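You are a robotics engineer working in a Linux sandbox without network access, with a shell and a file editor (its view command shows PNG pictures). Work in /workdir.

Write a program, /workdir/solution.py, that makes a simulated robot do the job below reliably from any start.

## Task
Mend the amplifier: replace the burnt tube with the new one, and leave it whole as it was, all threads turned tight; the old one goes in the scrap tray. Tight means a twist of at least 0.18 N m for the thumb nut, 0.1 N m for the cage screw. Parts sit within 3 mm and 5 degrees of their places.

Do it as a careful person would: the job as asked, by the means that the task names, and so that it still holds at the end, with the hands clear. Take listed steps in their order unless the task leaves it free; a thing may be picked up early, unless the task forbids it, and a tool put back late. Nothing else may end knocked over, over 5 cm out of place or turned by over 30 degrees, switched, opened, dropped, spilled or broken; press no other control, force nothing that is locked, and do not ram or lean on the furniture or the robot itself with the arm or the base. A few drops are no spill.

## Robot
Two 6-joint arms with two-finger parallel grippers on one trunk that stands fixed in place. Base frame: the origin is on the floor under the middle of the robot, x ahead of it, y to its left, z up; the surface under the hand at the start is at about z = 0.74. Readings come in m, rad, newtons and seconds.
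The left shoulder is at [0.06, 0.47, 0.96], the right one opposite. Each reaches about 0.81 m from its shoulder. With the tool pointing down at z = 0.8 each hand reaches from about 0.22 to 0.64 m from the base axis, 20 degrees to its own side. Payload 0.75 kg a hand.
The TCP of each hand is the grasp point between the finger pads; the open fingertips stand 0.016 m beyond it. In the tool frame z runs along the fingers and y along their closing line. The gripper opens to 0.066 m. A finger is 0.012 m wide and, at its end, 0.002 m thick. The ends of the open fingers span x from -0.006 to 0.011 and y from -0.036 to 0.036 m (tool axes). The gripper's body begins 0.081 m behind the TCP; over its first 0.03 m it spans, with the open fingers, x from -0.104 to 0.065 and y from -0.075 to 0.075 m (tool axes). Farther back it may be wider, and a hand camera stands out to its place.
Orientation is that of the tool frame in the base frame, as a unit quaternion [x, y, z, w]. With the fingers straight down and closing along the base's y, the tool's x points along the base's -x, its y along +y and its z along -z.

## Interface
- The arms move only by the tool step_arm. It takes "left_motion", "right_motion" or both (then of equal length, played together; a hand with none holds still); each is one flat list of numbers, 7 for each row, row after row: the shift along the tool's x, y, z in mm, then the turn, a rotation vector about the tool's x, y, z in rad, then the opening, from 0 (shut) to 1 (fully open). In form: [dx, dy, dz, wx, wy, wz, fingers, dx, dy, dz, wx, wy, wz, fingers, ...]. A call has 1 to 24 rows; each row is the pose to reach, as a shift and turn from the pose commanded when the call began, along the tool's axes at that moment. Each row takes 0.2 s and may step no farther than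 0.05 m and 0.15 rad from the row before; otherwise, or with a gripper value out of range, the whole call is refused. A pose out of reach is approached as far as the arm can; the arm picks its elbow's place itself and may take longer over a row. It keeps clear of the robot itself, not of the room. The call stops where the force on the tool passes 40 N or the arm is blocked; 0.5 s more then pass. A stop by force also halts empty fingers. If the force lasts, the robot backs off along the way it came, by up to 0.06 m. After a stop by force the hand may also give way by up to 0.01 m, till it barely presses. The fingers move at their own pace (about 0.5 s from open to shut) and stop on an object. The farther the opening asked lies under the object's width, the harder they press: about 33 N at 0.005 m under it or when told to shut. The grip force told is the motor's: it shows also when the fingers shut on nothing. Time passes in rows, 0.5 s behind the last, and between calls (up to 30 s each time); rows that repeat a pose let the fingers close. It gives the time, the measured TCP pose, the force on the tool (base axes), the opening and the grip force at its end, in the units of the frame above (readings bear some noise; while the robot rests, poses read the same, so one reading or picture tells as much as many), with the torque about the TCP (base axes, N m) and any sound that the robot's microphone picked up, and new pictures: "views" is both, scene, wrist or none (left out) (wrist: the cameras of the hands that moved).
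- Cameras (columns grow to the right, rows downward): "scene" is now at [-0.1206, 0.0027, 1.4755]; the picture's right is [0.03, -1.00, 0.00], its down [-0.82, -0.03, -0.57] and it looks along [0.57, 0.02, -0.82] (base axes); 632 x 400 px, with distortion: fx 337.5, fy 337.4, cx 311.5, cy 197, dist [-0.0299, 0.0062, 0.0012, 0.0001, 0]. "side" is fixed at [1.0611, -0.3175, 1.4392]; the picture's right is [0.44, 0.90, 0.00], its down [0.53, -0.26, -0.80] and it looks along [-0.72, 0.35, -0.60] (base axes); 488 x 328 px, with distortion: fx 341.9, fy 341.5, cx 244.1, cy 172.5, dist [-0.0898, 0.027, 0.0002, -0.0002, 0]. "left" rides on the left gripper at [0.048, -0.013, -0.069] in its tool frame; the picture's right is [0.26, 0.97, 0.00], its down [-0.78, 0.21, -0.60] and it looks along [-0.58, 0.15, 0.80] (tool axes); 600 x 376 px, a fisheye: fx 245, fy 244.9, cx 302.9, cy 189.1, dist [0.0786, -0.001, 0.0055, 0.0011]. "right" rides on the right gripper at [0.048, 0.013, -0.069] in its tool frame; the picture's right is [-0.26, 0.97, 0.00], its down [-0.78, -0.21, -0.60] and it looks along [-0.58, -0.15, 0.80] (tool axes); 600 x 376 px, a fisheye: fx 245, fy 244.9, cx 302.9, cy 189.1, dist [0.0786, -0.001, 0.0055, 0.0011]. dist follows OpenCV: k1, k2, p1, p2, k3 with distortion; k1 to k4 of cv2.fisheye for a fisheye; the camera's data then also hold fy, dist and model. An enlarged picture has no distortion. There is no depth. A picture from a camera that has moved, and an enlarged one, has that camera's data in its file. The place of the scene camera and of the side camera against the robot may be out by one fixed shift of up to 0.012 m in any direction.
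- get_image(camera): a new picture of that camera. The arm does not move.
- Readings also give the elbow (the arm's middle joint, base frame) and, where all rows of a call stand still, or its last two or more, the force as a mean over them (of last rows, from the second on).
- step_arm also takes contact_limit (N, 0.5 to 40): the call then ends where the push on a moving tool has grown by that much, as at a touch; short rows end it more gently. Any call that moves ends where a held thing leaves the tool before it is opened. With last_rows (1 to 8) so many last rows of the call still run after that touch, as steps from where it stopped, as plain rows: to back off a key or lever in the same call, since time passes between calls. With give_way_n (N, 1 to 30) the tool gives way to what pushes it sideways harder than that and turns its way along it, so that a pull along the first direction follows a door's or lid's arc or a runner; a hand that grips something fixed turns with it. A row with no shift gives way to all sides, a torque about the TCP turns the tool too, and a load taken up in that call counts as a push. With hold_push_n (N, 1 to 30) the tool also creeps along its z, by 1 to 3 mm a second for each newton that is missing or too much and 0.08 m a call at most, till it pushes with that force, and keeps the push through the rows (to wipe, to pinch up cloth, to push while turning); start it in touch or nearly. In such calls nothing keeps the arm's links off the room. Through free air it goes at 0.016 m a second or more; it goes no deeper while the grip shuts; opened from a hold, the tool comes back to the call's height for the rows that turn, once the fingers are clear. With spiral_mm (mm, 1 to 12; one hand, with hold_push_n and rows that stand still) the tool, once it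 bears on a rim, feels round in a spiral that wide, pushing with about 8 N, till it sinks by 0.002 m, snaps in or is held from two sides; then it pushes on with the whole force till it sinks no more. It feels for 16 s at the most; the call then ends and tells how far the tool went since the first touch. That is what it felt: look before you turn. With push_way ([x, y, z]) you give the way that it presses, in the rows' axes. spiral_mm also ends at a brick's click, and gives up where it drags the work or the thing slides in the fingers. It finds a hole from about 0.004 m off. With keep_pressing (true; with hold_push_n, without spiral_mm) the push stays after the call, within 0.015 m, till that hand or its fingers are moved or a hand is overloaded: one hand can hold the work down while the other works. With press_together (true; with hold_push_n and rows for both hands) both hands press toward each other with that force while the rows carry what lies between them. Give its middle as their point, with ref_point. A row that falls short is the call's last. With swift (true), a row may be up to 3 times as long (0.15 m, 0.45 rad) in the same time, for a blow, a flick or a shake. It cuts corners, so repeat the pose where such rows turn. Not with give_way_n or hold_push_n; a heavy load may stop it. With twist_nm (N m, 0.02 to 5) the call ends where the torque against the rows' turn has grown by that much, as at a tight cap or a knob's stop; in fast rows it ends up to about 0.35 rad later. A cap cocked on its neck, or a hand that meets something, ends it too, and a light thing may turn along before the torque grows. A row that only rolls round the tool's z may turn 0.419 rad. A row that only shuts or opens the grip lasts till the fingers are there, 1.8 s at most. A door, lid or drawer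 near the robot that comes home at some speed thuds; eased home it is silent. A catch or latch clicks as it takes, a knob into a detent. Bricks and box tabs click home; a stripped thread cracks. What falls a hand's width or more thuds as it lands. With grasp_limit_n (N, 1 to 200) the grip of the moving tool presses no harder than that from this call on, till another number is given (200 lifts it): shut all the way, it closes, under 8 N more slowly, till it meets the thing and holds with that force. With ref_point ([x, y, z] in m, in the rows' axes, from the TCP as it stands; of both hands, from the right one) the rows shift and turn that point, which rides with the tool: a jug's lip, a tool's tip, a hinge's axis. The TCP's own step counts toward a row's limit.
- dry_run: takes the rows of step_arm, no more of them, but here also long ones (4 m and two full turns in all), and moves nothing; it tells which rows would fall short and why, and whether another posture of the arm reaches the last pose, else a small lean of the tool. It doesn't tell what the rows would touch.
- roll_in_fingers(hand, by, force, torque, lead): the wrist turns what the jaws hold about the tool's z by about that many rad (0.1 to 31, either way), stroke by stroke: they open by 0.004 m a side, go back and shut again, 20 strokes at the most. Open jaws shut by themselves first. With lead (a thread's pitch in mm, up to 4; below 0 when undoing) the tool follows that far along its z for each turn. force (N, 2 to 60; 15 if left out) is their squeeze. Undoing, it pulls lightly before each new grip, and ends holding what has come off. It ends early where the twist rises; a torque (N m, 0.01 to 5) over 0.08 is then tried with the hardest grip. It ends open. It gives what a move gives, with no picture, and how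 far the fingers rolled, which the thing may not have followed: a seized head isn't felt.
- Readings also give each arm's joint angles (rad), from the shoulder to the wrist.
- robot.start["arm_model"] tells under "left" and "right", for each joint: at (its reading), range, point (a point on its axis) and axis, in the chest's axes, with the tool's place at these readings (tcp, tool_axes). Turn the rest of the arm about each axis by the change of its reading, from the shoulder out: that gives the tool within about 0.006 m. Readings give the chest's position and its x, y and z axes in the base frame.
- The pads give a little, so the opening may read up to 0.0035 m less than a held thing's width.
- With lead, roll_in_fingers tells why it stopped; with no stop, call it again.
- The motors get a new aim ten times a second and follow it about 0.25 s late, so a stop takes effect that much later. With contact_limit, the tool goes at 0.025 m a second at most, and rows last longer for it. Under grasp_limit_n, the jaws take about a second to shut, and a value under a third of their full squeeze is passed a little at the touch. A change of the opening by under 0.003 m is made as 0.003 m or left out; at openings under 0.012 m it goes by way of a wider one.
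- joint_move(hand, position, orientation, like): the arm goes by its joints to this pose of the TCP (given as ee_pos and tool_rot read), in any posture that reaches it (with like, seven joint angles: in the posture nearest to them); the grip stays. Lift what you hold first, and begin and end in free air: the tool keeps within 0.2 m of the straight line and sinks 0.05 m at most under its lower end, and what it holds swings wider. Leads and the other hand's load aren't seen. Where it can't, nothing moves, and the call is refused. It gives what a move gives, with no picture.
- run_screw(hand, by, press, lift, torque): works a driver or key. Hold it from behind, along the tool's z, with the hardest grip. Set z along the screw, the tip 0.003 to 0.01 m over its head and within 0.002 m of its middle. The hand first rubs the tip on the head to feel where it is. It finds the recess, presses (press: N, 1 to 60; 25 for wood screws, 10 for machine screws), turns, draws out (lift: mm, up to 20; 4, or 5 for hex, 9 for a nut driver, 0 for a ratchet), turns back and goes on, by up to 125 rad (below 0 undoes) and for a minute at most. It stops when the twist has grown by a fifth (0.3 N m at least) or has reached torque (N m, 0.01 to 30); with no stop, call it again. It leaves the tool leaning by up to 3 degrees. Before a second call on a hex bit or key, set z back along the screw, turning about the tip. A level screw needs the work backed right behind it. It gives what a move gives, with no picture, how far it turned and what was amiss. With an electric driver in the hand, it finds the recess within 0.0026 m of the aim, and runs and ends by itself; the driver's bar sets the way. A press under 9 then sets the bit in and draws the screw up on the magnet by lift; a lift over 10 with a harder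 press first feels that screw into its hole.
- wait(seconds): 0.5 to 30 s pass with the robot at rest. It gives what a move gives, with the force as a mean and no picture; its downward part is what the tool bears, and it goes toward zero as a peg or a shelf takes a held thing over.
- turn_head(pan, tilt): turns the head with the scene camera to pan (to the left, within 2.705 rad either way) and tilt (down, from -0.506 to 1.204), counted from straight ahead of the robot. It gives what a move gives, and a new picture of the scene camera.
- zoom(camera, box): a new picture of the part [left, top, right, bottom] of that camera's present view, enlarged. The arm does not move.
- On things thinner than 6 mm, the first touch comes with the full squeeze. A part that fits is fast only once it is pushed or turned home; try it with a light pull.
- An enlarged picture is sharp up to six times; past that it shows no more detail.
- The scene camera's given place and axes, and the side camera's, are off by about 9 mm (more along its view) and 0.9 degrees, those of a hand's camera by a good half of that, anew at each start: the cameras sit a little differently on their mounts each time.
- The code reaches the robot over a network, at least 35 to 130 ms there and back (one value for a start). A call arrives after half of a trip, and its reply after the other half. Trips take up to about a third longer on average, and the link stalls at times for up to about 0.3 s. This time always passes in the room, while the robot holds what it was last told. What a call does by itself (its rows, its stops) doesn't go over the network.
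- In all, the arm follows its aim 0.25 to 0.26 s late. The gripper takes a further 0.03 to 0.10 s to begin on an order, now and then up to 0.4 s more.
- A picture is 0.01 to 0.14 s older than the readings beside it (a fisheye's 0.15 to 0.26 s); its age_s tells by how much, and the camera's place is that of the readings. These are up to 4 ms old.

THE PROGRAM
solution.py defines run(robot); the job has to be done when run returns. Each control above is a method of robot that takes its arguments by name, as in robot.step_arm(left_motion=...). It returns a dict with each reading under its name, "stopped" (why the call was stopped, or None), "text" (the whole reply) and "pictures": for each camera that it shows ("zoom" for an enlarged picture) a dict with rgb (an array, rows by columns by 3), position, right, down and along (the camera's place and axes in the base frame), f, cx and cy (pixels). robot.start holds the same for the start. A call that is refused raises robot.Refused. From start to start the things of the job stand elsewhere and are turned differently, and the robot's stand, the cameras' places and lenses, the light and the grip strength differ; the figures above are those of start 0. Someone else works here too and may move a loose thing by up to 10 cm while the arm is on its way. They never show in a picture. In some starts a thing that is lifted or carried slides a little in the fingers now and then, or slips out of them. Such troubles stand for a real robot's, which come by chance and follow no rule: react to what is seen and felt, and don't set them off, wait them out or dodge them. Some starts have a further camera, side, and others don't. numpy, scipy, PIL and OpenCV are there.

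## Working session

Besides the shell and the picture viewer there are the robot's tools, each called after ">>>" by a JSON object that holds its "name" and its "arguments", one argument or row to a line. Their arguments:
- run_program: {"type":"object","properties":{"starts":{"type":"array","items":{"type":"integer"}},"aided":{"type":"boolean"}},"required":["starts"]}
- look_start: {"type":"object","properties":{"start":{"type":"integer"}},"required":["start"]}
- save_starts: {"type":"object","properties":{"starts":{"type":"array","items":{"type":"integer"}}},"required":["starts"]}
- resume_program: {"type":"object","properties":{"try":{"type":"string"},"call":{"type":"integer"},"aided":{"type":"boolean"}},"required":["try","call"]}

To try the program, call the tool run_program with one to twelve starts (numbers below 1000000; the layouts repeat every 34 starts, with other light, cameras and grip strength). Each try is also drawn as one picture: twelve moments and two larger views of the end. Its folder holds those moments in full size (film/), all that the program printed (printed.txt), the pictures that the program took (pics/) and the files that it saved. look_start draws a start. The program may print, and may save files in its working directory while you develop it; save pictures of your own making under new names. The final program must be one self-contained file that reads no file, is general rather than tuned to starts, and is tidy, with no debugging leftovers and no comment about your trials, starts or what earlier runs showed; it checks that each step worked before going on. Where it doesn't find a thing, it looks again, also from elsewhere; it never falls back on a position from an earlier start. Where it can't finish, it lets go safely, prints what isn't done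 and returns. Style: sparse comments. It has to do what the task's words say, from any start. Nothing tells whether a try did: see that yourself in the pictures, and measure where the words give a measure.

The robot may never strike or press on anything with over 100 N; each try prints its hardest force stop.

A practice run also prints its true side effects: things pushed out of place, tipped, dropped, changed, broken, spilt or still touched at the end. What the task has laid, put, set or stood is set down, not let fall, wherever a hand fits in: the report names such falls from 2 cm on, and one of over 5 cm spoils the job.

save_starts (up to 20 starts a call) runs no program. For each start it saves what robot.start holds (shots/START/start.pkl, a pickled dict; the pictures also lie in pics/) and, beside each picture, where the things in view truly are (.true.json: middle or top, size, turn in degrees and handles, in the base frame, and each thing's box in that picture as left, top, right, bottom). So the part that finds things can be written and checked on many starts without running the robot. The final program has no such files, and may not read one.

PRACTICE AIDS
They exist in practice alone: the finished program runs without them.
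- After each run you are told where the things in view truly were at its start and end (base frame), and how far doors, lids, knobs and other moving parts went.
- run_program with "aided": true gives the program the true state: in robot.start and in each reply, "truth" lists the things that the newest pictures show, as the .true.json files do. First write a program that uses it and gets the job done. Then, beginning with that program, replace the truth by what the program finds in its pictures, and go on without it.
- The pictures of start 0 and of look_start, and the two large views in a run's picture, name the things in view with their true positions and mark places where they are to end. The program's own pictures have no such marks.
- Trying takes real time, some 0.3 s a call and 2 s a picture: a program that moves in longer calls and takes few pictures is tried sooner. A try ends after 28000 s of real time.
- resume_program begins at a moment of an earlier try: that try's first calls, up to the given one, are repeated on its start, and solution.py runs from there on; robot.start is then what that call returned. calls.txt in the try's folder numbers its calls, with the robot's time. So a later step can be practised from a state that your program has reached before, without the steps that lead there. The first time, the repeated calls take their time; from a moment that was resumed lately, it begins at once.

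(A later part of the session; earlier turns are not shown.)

>>> {"name": "run_program", "arguments": {
  "starts": [586,592,571,582,589,593,562,565,575,560,561,564]
}}

```text
start 586: the program ran to its end; ended at 1494 s after 839 calls; force stops 1, the hardest at 40 N; side effects: none; picture: runs/090_start586/film.png
truly, at the start (base frame, m): tube retainer bar middle [0.409, 0.134, 0.879], turned -90.0 degrees; tube cage middle [0.409, 0.11, 0.873], turned -90.0 degrees; rectifier tube middle [0.409, 0.044, 0.838], turned -90.0 degrees; tube middle [0.409, 0.098, 0.842], turned -90.0 degrees; tube middle [0.345, -0.164, 0.755], turned -1.0 degrees; thumb nut middle [0.409, 0.134, 0.893], turned -90.0 degrees; cage screw middle [0.409, 0.218, 0.916], turned -90.0 degrees; cage screw middle [0.409, 0.002, 0.916], turned -90.0 degrees; burnt tube middle [0.409, 0.17, 0.842], turned -90.0 degrees; scrap top [0.488, -0.255, 0.744], turned -84.0 degrees; tube power amplifier middle [0.445, 0.11, 0.829], turned -90.0 degrees; cross screwdriver middle [0.44, -0.092, 0.755], turned 3.0 degrees; scrap tray middle [0.488, -0.255, 0.756], turned -84.0 degrees
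truly, at the end (base frame, m): tube retainer bar middle [0.409, 0.134, 0.879], turned -90.0 degrees; tube cage middle [0.409, 0.111, 0.873], turned -90.0 degrees; rectifier tube middle [0.409, 0.044, 0.838], turned -90.0 degrees; tube middle [0.409, 0.098, 0.842], turned -90.0 degrees; tube middle [0.409, 0.17, 0.842], turned -89.0 degrees; thumb nut middle [0.409, 0.134, 0.893], turned -1.0 degrees; cage screw middle [0.409, 0.218, 0.916], turned 33.0 degrees; cage screw middle [0.409, 0.002, 0.916], turned 7.0 degrees; burnt tube middle [0.486, -0.255, 0.76], turned -164.0 degrees; scrap top [0.488, -0.255, 0.744], turned -84.0 degrees; scrap tray middle [0.488, -0.255, 0.756], turned -84.0 degrees; tube power amplifier middle [0.445, 0.11, 0.829], turned -90.0 degrees; medium diffuser block middle [0.58, -0.535, 0.778], turned 95.0 degrees; cross screwdriver middle [0.44, -0.092, 0.755], turned 3.0 degrees
['d1@837'] t=1494 n=839 real=1699 cpu=90

start 592: the program ran to its end; ended at 1667 s after 926 calls; force stops 0; side effects: none; picture: runs/090_start592/film.png
truly, at the start (base frame, m): tube retainer bar middle [0.459, 0.084, 0.879], turned -90.0 degrees; tube cage middle [0.459, 0.06, 0.873], turned -90.0 degrees; rectifier tube middle [0.459, -0.006, 0.838], turned -90.0 degrees; tube middle [0.459, 0.048, 0.842], turned -90.0 degrees; tube middle [0.388, -0.091, 0.755], turned 53.0 degrees; thumb nut middle [0.459, 0.084, 0.893], turned -90.0 degrees; cage screw middle [0.459, 0.168, 0.916], turned -90.0 degrees; burnt tube middle [0.459, 0.12, 0.842], turned -90.0 degrees; scrap top [0.575, -0.272, 0.744], turned -108.0 degrees; cross screwdriver middle [0.529, -0.148, 0.755], turned 0.0 degrees; tube power amplifier middle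 [0.495, 0.06, 0.829], turned -90.0 degrees; scrap tray middle [0.575, -0.272, 0.756], turned -108.0 degrees
truly, at the end (base frame, m): tube retainer bar middle [0.459, 0.084, 0.879], turned -90.0 degrees; tube cage middle [0.459, 0.06, 0.873], turned -90.0 degrees; rectifier tube middle [0.459, -0.006, 0.838], turned -90.0 degrees; tube middle [0.459, 0.048, 0.842], turned -90.0 degrees; tube middle [0.459, 0.12, 0.842], turned -92.0 degrees; thumb nut middle [0.459, 0.084, 0.893], turned 2.0 degrees; cage screw middle [0.459, 0.168, 0.916], turned -21.0 degrees; cage screw middle [0.459, -0.048, 0.916], turned 15.0 degrees; burnt tube middle [0.567, -0.273, 0.76], turned 106.0 degrees; scrap top [0.575, -0.272, 0.744], turned -108.0 degrees; scrap tray middle [0.575, -0.272, 0.756], turned -108.0 degrees; cross screwdriver middle [0.529, -0.148, 0.755], turned 0.0 degrees
put the retainer bar back: the fingers did not get hold
   at call 412 ('Trouble', ['bar_on:568', 'put_over_stud:374', 'obtain:248', 'fetch:327', 'grasp:180'])
['d1@924'] t=1667 n=926 real=1862 cpu=73

start 571: the program ran to its end; ended at 1461 s after 795 calls; force stops 0; side effects: none; picture: runs/090_start571/film.png
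truly, at the start (base frame, m): tube retainer bar middle [0.359, 0.084, 0.879], turned -90.0 degrees; tube cage middle [0.359, 0.06, 0.873], turned -90.0 degrees; rectifier tube middle [0.359, -0.006, 0.838], turned -90.0 degrees; tube middle [0.359, 0.048, 0.842], turned -90.0 degrees; tube middle [0.226, -0.018, 0.755], turned 40.0 degrees; thumb nut middle [0.359, 0.084, 0.893], turned -90.0 degrees; cage screw middle [0.359, 0.168, 0.916], turned -90.0 degrees; cage screw middle [0.359, -0.048, 0.916], turned -90.0 degrees; burnt tube middle [0.359, 0.12, 0.842], turned -90.0 degrees; scrap top [0.405, -0.283, 0.744], turned 161.0 degrees; tube power amplifier middle [0.395, 0.06, 0.829], turned -90.0 degrees; cross screwdriver middle [0.419, -0.137, 0.755], turned 8.0 degrees; scrap tray middle [0.405, -0.283, 0.756], turned 161.0 degrees
truly, at the end (base frame, m): tube retainer bar middle [0.359, 0.084, 0.879], turned -90.0 degrees; tube cage middle [0.359, 0.06, 0.873], turned -90.0 degrees; rectifier tube middle [0.359, -0.006, 0.838], turned -90.0 degrees; tube middle [0.359, 0.048, 0.842], turned -90.0 degrees; tube middle [0.359, 0.12, 0.842], turned -92.0 degrees; thumb nut middle [0.359, 0.084, 0.893], turned -9.0 degrees; cage screw middle [0.359, -0.048, 0.916], turned 9.0 degrees; burnt tube middle [0.399, -0.285, 0.76], turned 178.0 degrees; scrap top [0.405, -0.283, 0.744], turned 161.0 degrees; scrap tray middle [0.405, -0.283, 0.756], turned 161.0 degrees; cross screwdriver middle [0.419, -0.137, 0.755], turned 8.0 degrees; medium diffuser block middle [0.53, -0.585, 0.778], turned 95.0 degrees; tube power amplifier middle [0.395, 0.06, 0.829], turned -90.0 degrees
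['d1@793'] t=1461 n=795 real=1733 cpu=78

start 582: the program ran to its end; ended at 1315 s after 744 calls; force stops 0; side effects: none; picture: runs/090_start582/film.png
truly, at the start (base frame, m): tube retainer bar middle [0.336, 0.172, 0.879], turned -45.0 degrees; tube cage middle [0.353, 0.155, 0.873], turned -45.0 degrees; rectifier tube middle [0.4, 0.108, 0.838], turned -45.0 degrees; tube middle [0.361, 0.146, 0.842], turned -45.0 degrees; tube middle [0.339, 0.005, 0.755], turned 88.0 degrees; thumb nut middle [0.336, 0.172, 0.893], turned -45.0 degrees; cage screw middle [0.276, 0.231, 0.916], turned -45.0 degrees; burnt tube middle [0.31, 0.197, 0.842], turned -45.0 degrees; scrap top [0.609, -0.059, 0.744], turned -55.0 degrees; tube power amplifier middle [0.378, 0.18, 0.829], turned -45.0 degrees; cross screwdriver middle [0.525, 0.034, 0.755], turned 48.0 degrees; scrap tray middle [0.609, -0.059, 0.756], turned -55.0 degrees
truly, at the end (base frame, m): tube retainer bar middle [0.336, 0.172, 0.879], turned -45.0 degrees; tube cage middle [0.353, 0.155, 0.873], turned -45.0 degrees; rectifier tube middle [0.399, 0.108, 0.838], turned -45.0 degrees; tube middle [0.361, 0.146, 0.842], turned -45.0 degrees; tube middle [0.31, 0.197, 0.842], turned -45.0 degrees; thumb nut middle [0.336, 0.172, 0.893], turned 50.0 degrees; cage screw middle [0.276, 0.231, 0.916], turned 78.0 degrees; cage screw middle [0.429, 0.078, 0.916], turned 85.0 degrees; burnt tube middle [0.594, -0.066, 0.759], turned 74.0 degrees; scrap top [0.609, -0.059, 0.744], turned -55.0 degrees; tube power amplifier middle [0.378, 0.18, 0.829], turned -45.0 degrees; leaflet middle [0.655, 0.282, 0.873], turned -35.0 degrees
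['d1@742'] t=1315 n=744 real=1578 cpu=72

start 589: the program ran to its end; ended at 2425 s after 1622 calls; force stops 2, the hardest at 40 N; side effects: none; picture: runs/090_start589/film.png
truly, at the start (base frame, m): tube retainer bar middle [0.409, -0.016, 0.879], turned -90.0 degrees; tube cage middle [0.409, -0.04, 0.873], turned -90.0 degrees; rectifier tube middle [0.409, -0.106, 0.838], turned -90.0 degrees; tube middle [0.409, -0.052, 0.842], turned -90.0 degrees; tube middle [0.284, -0.078, 0.755], turned 104.0 degrees; thumb nut middle [0.409, -0.016, 0.893], turned -90.0 degrees; cage screw middle [0.409, 0.068, 0.916], turned -90.0 degrees; cage screw middle [0.409, -0.148, 0.916], turned -90.0 degrees; burnt tube middle [0.409, 0.02, 0.842], turned -90.0 degrees; scrap top [0.414, -0.411, 0.744], turned -58.0 degrees; cross screwdriver middle [0.46, -0.255, 0.755], turned 0.0 degrees; tube power amplifier middle [0.445, -0.04, 0.829], turned -90.0 degrees; scrap tray middle [0.414, -0.411, 0.756], turned -58.0 degrees; leaflet middle [0.704, -0.029, 0.873], turned -82.0 degrees
truly, at the end (base frame, m): tube retainer bar middle [0.407, -0.013, 0.879], turned -94.0 degrees; tube cage middle [0.407, -0.038, 0.873], turned -91.0 degrees; rectifier tube middle [0.406, -0.104, 0.838], turned -91.0 degrees; tube middle [0.407, -0.05, 0.842], turned -91.0 degrees; tube middle [0.408, 0.022, 0.842], turned -90.0 degrees; thumb nut middle [0.407, -0.014, 0.893], turned -8.0 degrees; cage screw middle [0.409, 0.07, 0.922], turned -11.0 degrees; cage screw middle [0.401, -0.147, 0.923], turned 84.0 degrees; burnt tube middle [0.41, -0.413, 0.76], turned -88.0 degrees; scrap top [0.414, -0.411, 0.744], turned -58.0 degrees; scrap tray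 middle [0.414, -0.411, 0.756], turned -58.0 degrees; cross screwdriver middle [0.46, -0.255, 0.755], turned 0.0 degrees
take the thumb nut off: something has slipped out of the left hand
   at call 267 ('Lost', ['take_off:241', 'park:211', 'travel:303', 'go:292', 'drive:281', 'play:366'])
plug the new tube in: the new tube does not go into its socket the right way
   at call 543 ('Trouble', ['fit_new:932'])
tighten the left cage screw: a cage screw does not stand in its hole
   at call 1099 ('Trouble', ['do_screw:124', 'thread_of:111'])
tighten the left cage screw: a cage screw does not stand in its hole
   at call 1227 ('Trouble', ['do_screw:124', 'thread_of:111'])
tighten the left cage screw: a cage screw does not stand in its hole
   at call 1357 ('Trouble', ['do_screw:124', 'thread_of:111'])
tighten the left cage screw: a cage screw does not stand in its hole
   at call 1491 ('Trouble', ['do_screw:124', 'thread_of:111'])
tighten the left cage screw: a cage screw does not stand in its hole
   at call 1620 ('Trouble', ['do_screw:124', 'thread_of:111'])
GAVE UP at d0
['cageon@970'] t=2425 n=1622 real=2569 cpu=107

start 593: the program ran to its end; ended at 1407 s after 787 calls; force stops 0; side effects: none; picture: runs/090_start593/film.png
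truly, at the start (base frame, m): tube retainer bar middle [0.459, 0.134, 0.879], turned -90.0 degrees; tube cage middle [0.459, 0.11, 0.873], turned -90.0 degrees; rectifier tube middle [0.459, 0.044, 0.838], turned -90.0 degrees; tube middle [0.459, 0.098, 0.842], turned -90.0 degrees; tube middle [0.34, -0.2, 0.789], turned -90.0 degrees; thumb nut middle [0.459, 0.134, 0.893], turned -90.0 degrees; cage screw middle [0.459, 0.218, 0.916], turned -90.0 degrees; cage screw middle [0.459, 0.002, 0.916], turned -90.0 degrees; burnt tube middle [0.459, 0.17, 0.842], turned -90.0 degrees; scrap top [0.524, -0.257, 0.744], turned -147.0 degrees; cross screwdriver middle [0.516, -0.078, 0.755], turned -6.0 degrees; tube power amplifier middle [0.495, 0.11, 0.829], turned -90.0 degrees; scrap tray middle [0.524, -0.257, 0.756], turned -147.0 degrees
truly, at the end (base frame, m): tube retainer bar middle [0.458, 0.134, 0.879], turned -90.0 degrees; tube cage middle [0.459, 0.11, 0.873], turned -90.0 degrees; rectifier tube middle [0.459, 0.044, 0.838], turned -90.0 degrees; tube middle [0.459, 0.098, 0.842], turned -90.0 degrees; tube middle [0.459, 0.17, 0.842], turned -91.0 degrees; thumb nut middle [0.459, 0.134, 0.893], turned -2.0 degrees; cage screw middle [0.459, 0.218, 0.916], turned 38.0 degrees; cage screw middle [0.459, 0.002, 0.916], turned 44.0 degrees; burnt tube middle [0.522, -0.257, 0.76], turned 116.0 degrees; scrap top [0.524, -0.257, 0.744], turned -147.0 degrees; scrap tray middle [0.524, -0.257, 0.756], turned -147.0 degrees; tube power amplifier middle [0.495, 0.11, 0.829], turned -90.0 degrees
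['d1@785'] t=1406 n=787 real=1773 cpu=78

start 562: the program ran to its end; ended at 1522 s after 842 calls; force stops 0; side effects: none; picture: runs/090_start562/film.png
truly, at the start (base frame, m): tube retainer bar middle [0.359, -0.016, 0.879], turned -90.0 degrees; tube cage middle [0.359, -0.04, 0.873], turned -90.0 degrees; rectifier tube middle [0.359, -0.106, 0.838], turned -90.0 degrees; tube middle [0.359, -0.052, 0.842], turned -90.0 degrees; tube middle [0.336, -0.348, 0.755], turned 165.0 degrees; thumb nut middle [0.359, -0.016, 0.893], turned -90.0 degrees; cage screw middle [0.359, 0.068, 0.916], turned -90.0 degrees; cage screw middle [0.359, -0.148, 0.916], turned -90.0 degrees; burnt tube middle [0.359, 0.02, 0.842], turned -90.0 degrees; scrap top [0.47, -0.396, 0.744], turned -77.0 degrees; tube power amplifier middle [0.395, -0.04, 0.829], turned -90.0 degrees; cross screwdriver middle [0.418, -0.268, 0.755], turned -4.0 degrees
truly, at the end (base frame, m): tube retainer bar middle [0.359, -0.015, 0.879], turned -89.0 degrees; tube cage middle [0.359, -0.04, 0.873], turned -90.0 degrees; rectifier tube middle [0.359, -0.106, 0.838], turned -90.0 degrees; tube middle [0.359, -0.052, 0.842], turned -90.0 degrees; tube middle [0.359, 0.02, 0.842], turned -90.0 degrees; thumb nut middle [0.359, -0.016, 0.893], turned -42.0 degrees; cage screw middle [0.359, 0.068, 0.916], turned 23.0 degrees; cage screw middle [0.359, -0.148, 0.916], turned 56.0 degrees; burnt tube middle [0.467, -0.401, 0.759], turned -99.0 degrees; scrap top [0.47, -0.396, 0.744], turned -77.0 degrees; cross screwdriver middle [0.418, -0.268, 0.755], turned -4.0 degrees; scrap tray middle [0.47, -0.396, 0.756], turned -77.0 degrees; tube power amplifier middle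 [0.395, -0.04, 0.829], turned -90.0 degrees
['d1@840'] t=1522 n=842 real=1766 cpu=77

start 565: the program ran to its end; ended at 1285 s after 705 calls; force stops 0; side effects: none; picture: runs/090_start565/film.png
truly, at the start (base frame, m): tube retainer bar middle [0.359, 0.084, 0.879], turned -90.0 degrees; tube cage middle [0.359, 0.06, 0.873], turned -90.0 degrees; rectifier tube middle [0.359, -0.006, 0.838], turned -90.0 degrees; tube middle [0.359, 0.048, 0.842], turned -90.0 degrees; tube middle [0.298, -0.224, 0.758], turned -5.0 degrees; thumb nut middle [0.359, 0.084, 0.893], turned -90.0 degrees; cage screw middle [0.359, 0.168, 0.916], turned -90.0 degrees; cage screw middle [0.359, -0.048, 0.916], turned -90.0 degrees; burnt tube middle [0.359, 0.12, 0.842], turned -90.0 degrees; scrap top [0.416, -0.297, 0.744], turned -94.0 degrees; tube power amplifier middle [0.395, 0.06, 0.829], turned -90.0 degrees; cross screwdriver middle [0.471, -0.171, 0.755], turned 18.0 degrees; scrap tray middle [0.416, -0.297, 0.756], turned -94.0 degrees; leaflet middle [0.71, 0.085, 0.873], turned -91.0 degrees
truly, at the end (base frame, m): tube retainer bar middle [0.359, 0.084, 0.879], turned -90.0 degrees; tube cage middle [0.359, 0.06, 0.873], turned -90.0 degrees; rectifier tube middle [0.359, -0.006, 0.838], turned -90.0 degrees; tube middle [0.359, 0.048, 0.842], turned -90.0 degrees; tube middle [0.359, 0.12, 0.842], turned -90.0 degrees; thumb nut middle [0.359, 0.084, 0.893], turned -10.0 degrees; cage screw middle [0.359, -0.048, 0.916], turned 20.0 degrees; burnt tube middle [0.411, -0.298, 0.76], turned 126.0 degrees; scrap top [0.416, -0.297, 0.744], turned -94.0 degrees; scrap tray middle [0.416, -0.297, 0.756], turned -94.0 degrees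; cross screwdriver middle [0.471, -0.171, 0.755], turned 18.0 degrees; medium diffuser block middle [0.53, -0.585, 0.778], turned 95.0 degrees; tube power amplifier middle [0.395, 0.06, 0.829], turned -90.0 degrees
['d1@703'] t=1285 n=705 real=1566 cpu=70

start 575: the program ran to its end; ended at 1274 s after 707 calls; force stops 0; side effects: none; picture: runs/090_start575/film.png
truly, at the start (base frame, m): tube retainer bar middle [0.336, 0.172, 0.879], turned -45.0 degrees; tube cage middle [0.353, 0.155, 0.873], turned -45.0 degrees; rectifier tube middle [0.4, 0.108, 0.838], turned -45.0 degrees; tube middle [0.361, 0.146, 0.842], turned -45.0 degrees; tube middle [0.385, -0.03, 0.755], turned -86.0 degrees; thumb nut middle [0.336, 0.172, 0.893], turned -45.0 degrees; cage screw middle [0.276, 0.231, 0.916], turned -45.0 degrees; cage screw middle [0.429, 0.078, 0.916], turned -45.0 degrees; burnt tube middle [0.31, 0.197, 0.842], turned -45.0 degrees; scrap top [0.613, -0.096, 0.744], turned 130.0 degrees; tube power amplifier middle [0.378, 0.18, 0.829], turned -45.0 degrees; leaflet middle [0.588, 0.344, 0.873], turned -41.0 degrees; cross screwdriver middle [0.562, 0.045, 0.755], turned 43.0 degrees; scrap tray middle [0.613, -0.096, 0.756], turned 130.0 degrees
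truly, at the end (base frame, m): tube retainer bar middle [0.336, 0.172, 0.879], turned -45.0 degrees; tube cage middle [0.353, 0.154, 0.873], turned -45.0 degrees; rectifier tube middle [0.399, 0.108, 0.838], turned -45.0 degrees; tube middle [0.361, 0.146, 0.842], turned -45.0 degrees; tube middle [0.31, 0.197, 0.842], turned -46.0 degrees; thumb nut middle [0.336, 0.172, 0.893], turned 53.0 degrees; cage screw middle [0.276, 0.231, 0.916], turned 75.0 degrees; cage screw middle [0.429, 0.078, 0.916], turned 75.0 degrees; burnt tube middle [0.597, -0.103, 0.76], turned -40.0 degrees; scrap top [0.613, -0.096, 0.744], turned 130.0 degrees; tube power amplifier middle [0.378, 0.18, 0.829], turned -45.0 degrees; leaflet middle [0.588, 0.344, 0.873], turned -41.0 degrees
['d1@705'] t=1274 n=707 real=1539 cpu=74

start 560: the program ran to its end; ended at 1265 s after 675 calls; force stops 0; side effects: none; picture: runs/090_start560/film.png
truly, at the start (base frame, m): tube retainer bar middle [0.359, 0.084, 0.879], turned -90.0 degrees; tube cage middle [0.359, 0.06, 0.873], turned -90.0 degrees; rectifier tube middle [0.359, -0.006, 0.838], turned -90.0 degrees; tube middle [0.359, 0.048, 0.842], turned -90.0 degrees; tube middle [0.358, -0.355, 0.755], turned -57.0 degrees; thumb nut middle [0.359, 0.084, 0.893], turned -90.0 degrees; cage screw middle [0.359, 0.168, 0.916], turned -90.0 degrees; cage screw middle [0.359, -0.048, 0.916], turned -90.0 degrees; burnt tube middle [0.359, 0.12, 0.842], turned -90.0 degrees; scrap top [0.498, -0.292, 0.744], turned -91.0 degrees; tube power amplifier middle [0.395, 0.06, 0.829], turned -90.0 degrees; cross screwdriver middle [0.523, -0.145, 0.755], turned -8.0 degrees; leaflet middle [0.675, 0.152, 0.873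], turned -90.0 degrees; scrap tray middle [0.498, -0.292, 0.756], turned -91.0 degrees
truly, at the end (base frame, m): tube retainer bar middle [0.359, 0.084, 0.879], turned -90.0 degrees; tube cage middle [0.359, 0.06, 0.873], turned -90.0 degrees; rectifier tube middle [0.359, -0.006, 0.838], turned -90.0 degrees; tube middle [0.359, 0.048, 0.842], turned -90.0 degrees; tube middle [0.359, 0.12, 0.842], turned -90.0 degrees; thumb nut middle [0.359, 0.084, 0.893], turned -8.0 degrees; cage screw middle [0.359, 0.168, 0.916], turned 35.0 degrees; cage screw middle [0.359, -0.048, 0.916], turned 28.0 degrees; burnt tube middle [0.495, -0.294, 0.76], turned 138.0 degrees; scrap top [0.498, -0.292, 0.744], turned -91.0 degrees; scrap tray middle [0.498, -0.292, 0.756], turned -91.0 degrees; medium diffuser block middle [0.53, -0.585, 0.778], turned 95.0 degrees; cross screwdriver middle [0.523, -0.145, 0.755], turned -8.0 degrees; tube power amplifier middle [0.395, 0.06, 0.829], turned -90.0 degrees
put the burnt tube in the scrap tray: the right hand did not get hold
   at call 272 ('Trouble', ['scrap_burnt:914', 'hand_to_right:652', 'take_by_base:642'])
['d1@673'] t=1265 n=675 real=1559 cpu=68

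start 561: the program ran to its end; ended at 1282 s after 754 calls; force stops 0; side effects: none; picture: runs/090_start561/film.png
truly, at the start (base frame, m): tube retainer bar middle [0.409, 0.034, 0.879], turned -90.0 degrees; tube cage middle [0.409, 0.01, 0.873], turned -90.0 degrees; rectifier tube middle [0.409, -0.056, 0.838], turned -90.0 degrees; tube middle [0.409, -0.002, 0.842], turned -90.0 degrees; tube middle [0.379, -0.359, 0.755], turned -6.0 degrees; thumb nut middle [0.409, 0.034, 0.893], turned -90.0 degrees; cage screw middle [0.409, 0.118, 0.916], turned -90.0 degrees; burnt tube middle [0.409, 0.07, 0.842], turned -90.0 degrees; scrap top [0.507, -0.367, 0.744], turned -100.0 degrees; tube power amplifier middle [0.445, 0.01, 0.829], turned -90.0 degrees; cross screwdriver middle [0.438, -0.215, 0.755], turned -15.0 degrees
truly, at the end (base frame, m): tube retainer bar middle [0.408, 0.035, 0.879], turned -90.0 degrees; tube cage middle [0.409, 0.01, 0.873], turned -90.0 degrees; rectifier tube middle [0.409, -0.056, 0.838], turned -90.0 degrees; tube middle [0.409, -0.002, 0.842], turned -90.0 degrees; tube middle [0.409, 0.07, 0.842], turned -89.0 degrees; thumb nut middle [0.409, 0.034, 0.893], turned -36.0 degrees; cage screw middle [0.409, -0.098, 0.916], turned 36.0 degrees; burnt tube middle [0.502, -0.37, 0.76], turned -131.0 degrees; scrap top [0.507, -0.367, 0.744], turned -100.0 degrees; cross screwdriver middle [0.438, -0.215, 0.755], turned -15.0 degrees; scrap tray middle [0.507, -0.367, 0.756], turned -100.0 degrees
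['d1@752'] t=1282 n=754 real=1553 cpu=72

start 564: the program ran to its end; ended at 1460 s after 789 calls; force stops 0; side effects: none; picture: runs/090_start564/film.png
truly, at the start (base frame, m): tube retainer bar middle [0.359, 0.084, 0.879], turned -90.0 degrees; tube cage middle [0.359, 0.06, 0.873], turned -90.0 degrees; rectifier tube middle [0.359, -0.006, 0.838], turned -90.0 degrees; tube middle [0.359, 0.048, 0.842], turned -90.0 degrees; tube middle [0.32, -0.17, 0.755], turned 139.0 degrees; thumb nut middle [0.359, 0.084, 0.893], turned -90.0 degrees; cage screw middle [0.359, 0.168, 0.916], turned -90.0 degrees; cage screw middle [0.359, -0.048, 0.916], turned -90.0 degrees; burnt tube middle [0.359, 0.12, 0.842], turned -90.0 degrees; scrap top [0.441, -0.322, 0.744], turned -108.0 degrees; tube power amplifier middle [0.395, 0.06, 0.829], turned -90.0 degrees; cross screwdriver middle [0.478, -0.132, 0.755], turned 2.0 degrees; scrap tray middle [0.441, -0.322, 0.756], turned -108.0 degrees; leaflet middle [0.708, 0.078, 0.873], turned -89.0 degrees
truly, at the end (base frame, m): tube retainer bar middle [0.36, 0.083, 0.879], turned -90.0 degrees; tube cage middle [0.359, 0.06, 0.873], turned -90.0 degrees; rectifier tube middle [0.359, -0.006, 0.838], turned -90.0 degrees; tube middle [0.359, 0.048, 0.842], turned -90.0 degrees; tube middle [0.359, 0.12, 0.842], turned -90.0 degrees; thumb nut middle [0.359, 0.084, 0.893], turned -10.0 degrees; cage screw middle [0.359, 0.168, 0.916], turned 35.0 degrees; cage screw middle [0.359, -0.048, 0.916], turned 35.0 degrees; burnt tube middle [0.437, -0.322, 0.76], turned 165.0 degrees; scrap top [0.441, -0.322, 0.744], turned -108.0 degrees; scrap tray middle [0.441, -0.322, 0.756],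 turned -108.0 degrees; medium diffuser block middle [0.53, -0.585, 0.778], turned 95.0 degrees; cross screwdriver middle [0.478, -0.132, 0.755], turned 2.0 degrees; tube power amplifier middle [0.395, 0.06, 0.829], turned -90.0 degrees
tighten the right cage screw: nothing is under the fingers
   at call 705 ('Trouble', ['do_screw:124', 'thread_of:115', 'feel_seat:44'])
['d1@787'] t=1460 n=789 real=1678 cpu=70
```

```bash
cd /workdir; L=runs/090_start589/log.txt; grep -n "TROUBLE\|STOP\|stop\|# key\|# room\|sound\|# ===\|# step" $L | cut -c1-230 | head -50; ls runs/090_start589/*.pkl
```

```text
1:# ===== cal
63:# ===== amp
1075:# ===== u0
1171:# ===== u1
1259:# ===== cageoff
1286:# ===== nutoff
1394:267 520.4 l go<travel<park n=20 tip=[409.3 -14.7 947.1] tilt=[ 5.5 -7.9] q6=-0.004 bend=0.36 w=0.0 sq=24 F=[-16.6  23.3  -8.4] stopped in row 1 (left hand): the held thing left the tool; the commanded pose is now the measured
1395:# TROUBLE something has slipped out of the left hand Lost ['take_off:241', 'park:211', 'travel:303', 'go:292', 'drive:281', 'play:366']
1510:348 647.0 l roll<turn<undo n=5 tip=[390.  -33.4 894. ] tilt=[  4.7 -10.1] q6=-1.038 bend=0.60 w=0.0 sq=26 F=[-13.   20.6  -5.4] stopped in row 5 (left hand): the held thing left the tool; the commanded pose is now the measure
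1567:# ===== baroff
1602:# ===== which
1612:# ===== scrap
1682:# ===== new
1887:# room 0.016428280624868334 1.1097246404694778 [0.0028 0.     0.0115]
1906:534 960.9 l feel_in<insert<plug_tube n=2 tip=[405.4  24.5 857.8] tilt=[ 1.8 -1.4] q6=2.431 bend=0.72 w=24.4 sq=33 F=[-8.3 11.6  0.4] the left tool went since the first touch: [-0.0065, -0.0001, -0.0138] | stopped in row 2 (le
1915:542 978.8 l feel_in<insert<plug_tube n=2 tip=[408.8  26.4 856.9] tilt=[ 0.9 -1.6] q6=2.414 bend=0.70 w=24.4 sq=33 F=[-12.   13.1   0. ] the left tool went since the first touch: [-0.0017, 0.0043, -0.0133] | stopped in row 2 (
1917:# TROUBLE the new tube does not go into its socket the right way Trouble ['fit_new:932']
2015:# room 0.012095652913037174 0.9629541376138733 [ 0.0009 -0.0002  0.0146]
2034:598 1076.5 l feel_in<insert<plug_tube n=2 tip=[407.7  24.1 861.8] tilt=[ 1.7 -1.5] q6=2.255 bend=0.70 w=24.4 sq=33 F=[-12.1  15.9  -0.2] the left tool went since the first touch: [-0.0037, 0.0024, -0.0142] | heard: snap | sto
2040:# key -3.136691835719382 0.7748976851266528
2059:615 1102.2 l push<pull_tube<fit_new n=8 tip=[407.6  24.7 856.9] tilt=[ 0.  -0.4] q6=2.506 bend=0.64 w=24.4 sq=34 F=[-11.5  14.9  -3.7] stops so far: 1, the hardest at 40 N | stopped in row 8 (left hand): the force on the tool
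2060:616 1103.8 l push<pull_tube<fit_new n=10 tip=[407.8  24.  864.7] tilt=[ 0.7 -1.3] q6=2.506 bend=0.66 w=24.4 sq=32 F=[-12.   13.9  -0.5] heard: pop | stops so far: 2, the hardest at 40 N | stopped in row 6 (left hand): the for
2061:617 1105.4 l go<pull_tube<fit_new n=5 tip=[409.2  23.8 924.6] tilt=[ 0.8 -1.2] q6=2.506 bend=0.47 w=24.4 sq=33 F=[-20.7  23.7  -6.6] stops so far: 2, the hardest at 40 N
2062:618 1106.1 r go<travel<rest n=1 tip=[ 302.9 -381.5 1043.1] tilt=[-0.3 -0.2] q6=-0.089 bend=1.71 w=66.0 sq=0 F=[ 3.2 -0.1  8.1] stops so far: 2, the hardest at 40 N
2063:619 1107.4 l go<travel<plug_tube n=3 tip=[409.5  23.9 985.5] tilt=[ 2.6 -3.5] q6=2.505 bend=0.26 w=24.4 sq=33 F=[-18.1  23.5  -9.3] stops so far: 2, the hardest at 40 N
2064:620 1108.2 joint_move anchor<travel<plug_tube stops so far: 2, the hardest at 40 N
2065:621 1109.8 l go<travel<plug_tube n=5 tip=[408.5  24.2 908.6] tilt=[ 0.1 -0.4] q6=2.559 bend=0.49 w=24.4 sq=33 F=[ 4.7 -5.9  6.1] stops so far: 2, the hardest at 40 N
2066:622 1111.5 l place<hover<insert n=6 tip=[406.7  24.6 872.6] tilt=[-0.  -0.4] q6=2.558 bend=0.61 w=24.4 sq=33 F=[ 7.1 -9.7  5.5] stops so far: 2, the hardest at 40 N
2068:623 1113.7 l place<hover<insert n=7 tip=[409.3  25.2 876.8] tilt=[-0.1 -0.4] q6=2.557 bend=0.59 w=24.4 sq=33 F=[-11.3  13.4  -1.3] stops so far: 2, the hardest at 40 N
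2070:624 1115.7 l lower<insert<plug_tube n=7 tip=[409.   23.9 865. ] tilt=[-0.3 -0.6] q6=2.556 bend=0.61 w=24.4 sq=33 F=[ 4.4 -5.2  5.6] stops so far: 2, the hardest at 40 N
2071:625 1117.1 l lower<insert<plug_tube n=4 tip=[408.9  23.9 858.1] tilt=[-0.3 -0.6] q6=2.556 bend=0.62 w=24.4 sq=33 F=[-3.2  3.7  7.6] stops so far: 2, the hardest at 40 N
2072:626 1118.7 l push<plug_tube<fit_new n=5 tip=[408.1  24.6 856.7] tilt=[-0.4 -0.4] q6=2.555 bend=0.63 w=24.4 sq=33 F=[ 4.2 -5.4 21.8] heard: snap | stops so far: 2, the hardest at 40 N
2073:627 1120.2 l push<plug_tube<fit_new n=5 tip=[407.9  24.8 856.7] tilt=[-0.5 -0.4] q6=2.555 bend=0.63 w=24.4 sq=33 F=[  9.  -13.7   3.4] stops so far: 2, the hardest at 40 N
2074:628 1121.0 l set_grip<let_go<plug_tube n=1 tip=[408.1  24.9 856.7] tilt=[-0.5 -0.4] q6=2.555 bend=0.63 w=38.5 sq=0 F=[  6.9 -10.    1.1] stops so far: 2, the hardest at 40 N
2075:629 1122.8 l go<let_go<plug_tube n=6 tip=[408.2  24.7 911.3] tilt=[ 0.3 -1.5] q6=2.556 bend=0.53 w=38.5 sq=0 F=[-1.5  1.7 -8.3] stops so far: 2, the hardest at 40 N
2078:# key -0.6251659768950697 0.7926832773955539
2079:631 1124.0 wait  stops so far: 2, the hardest at 40 N
2080:# ===== baron
2081:632 1125.0 l set_grip<look_about<find_part n=1 tip=[408.4  24.1 912.9] tilt=[ 0.4 -1.6] q6=2.557 bend=0.53 w=66.0 sq=0 F=[-1.8  1.5 -7.1] stops so far: 2, the hardest at 40 N
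2082:633 1129.2 l go<travel<look_about n=18 tip=[281.9 147.6 928.7] tilt=[0.  0.2] q6=2.103 bend=1.55 w=66.0 sq=0 F=[ 2.6 -1.7  6.2] stops so far: 2, the hardest at 40 N
2084:635 1131.3 l roll<look_about<find_part n=7 tip=[280.1 148.5 925.2] tilt=[-0.2  0.4] q6=0.009 bend=1.56 w=66.0 sq=0 F=[ 1.7 -1.5  0.7] stops so far: 2, the hardest at 40 N
2086:637 1133.3 l roll<look_about<find_part n=7 tip=[279.6 148.5 925. ] tilt=[-0.3  0.5] q6=-2.093 bend=1.56 w=66.0 sq=0 F=[-1.   2.2  0.5] stops so far: 2, the hardest at 40 N
2094:640 1135.3 l set_grip<grasp<fetch n=1 tip=[279.1 148.4 924.9] tilt=[-0.3  0.6] q6=-2.095 bend=1.56 w=52.9 sq=0 F=[-1.7  3.  -2. ] stops so far: 2, the hardest at 40 N
2095:641 1139.7 l go<travel<grasp n=19 tip=[279.  148.1 777.7] tilt=[-6.3 -9.4] q6=-1.260 bend=1.80 w=52.9 sq=0 F=[ 3.5 -2.7  5.6] stops so far: 2, the hardest at 40 N
2096:642 1141.5 l place<hover<grasp n=6 tip=[278.3 147.4 760.8] tilt=[ -5.5 -10.3] q6=-1.287 bend=1.82 w=52.9 sq=0 F=[ 2.2 -2.9  4.8] stops so far: 2, the hardest at 40 N
2098:643 1142.9 l lower<grasp<fetch n=4 tip=[279.1 147.7 743.9] tilt=[ -4.6 -11.8] q6=-1.361 bend=1.85 w=52.9 sq=0 F=[ 2.2 -3.8  5.3] stops so far: 2, the hardest at 40 N
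2099:644 1143.9 l set_grip<grasp<fetch n=1 tip=[279.5 147.8 743.7] tilt=[ -4.5 -11.8] q6=-1.360 bend=1.85 w=36.7 sq=33 F=[ 2.9 -2.2  8.4] stops so far: 2, the hardest at 40 N
2103:646 1149.4 l go<travel<put_over_stud n=24 tip=[407.4 -16.5 938.8] tilt=[  0.3 -15. ] q6=-0.663 bend=0.55 w=36.7 sq=33 F=[ 14.8 -19.3   5.6] stops so far: 2, the hardest at 40 N
2104:647 1150.4 l go<travel<put_over_stud n=2 tip=[408.  -17.1 926.8] tilt=[  0.4 -15. ] q6=-0.670 bend=0.59 w=36.7 sq=33 F=[ 14.4 -17.9   4. ] stops so far: 2, the hardest at 40 N
2108:649 1152.3 l place<hover<insert n=6 tip=[406.1 -17.  899.4] tilt=[  0. -15.] q6=-0.682 bend=0.67 w=36.7 sq=32 F=[-1.6  0.8  3.6] stops so far: 2, the hardest at 40 N
runs/090_start589/ck_106.7_amp.pkl
runs/090_start589/ck_1124.0_new.pkl
runs/090_start589/ck_1174.6_baron.pkl
runs/090_start589/ck_1223.2_nuton.pkl
runs/090_start589/ck_1374.9_nuttight.pkl
runs/090_start589/ck_1633.6_cageon.pkl
runs/090_start589/ck_230.9_u0.pkl
runs/090_start589/ck_346.2_u1.pkl
runs/090_start589/ck_387.6_cageoff.pkl
runs/090_start589/ck_711.4_nutoff.pkl
runs/090_start589/ck_745.5_baroff.pkl
runs/090_start589/ck_756.5_which.pkl
runs/090_start589/ck_78.7_cal.pkl
runs/090_start589/ck_838.0_scrap.pkl
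runs/090_start589/fits.pkl
runs/090_start589/shots.pkl
```

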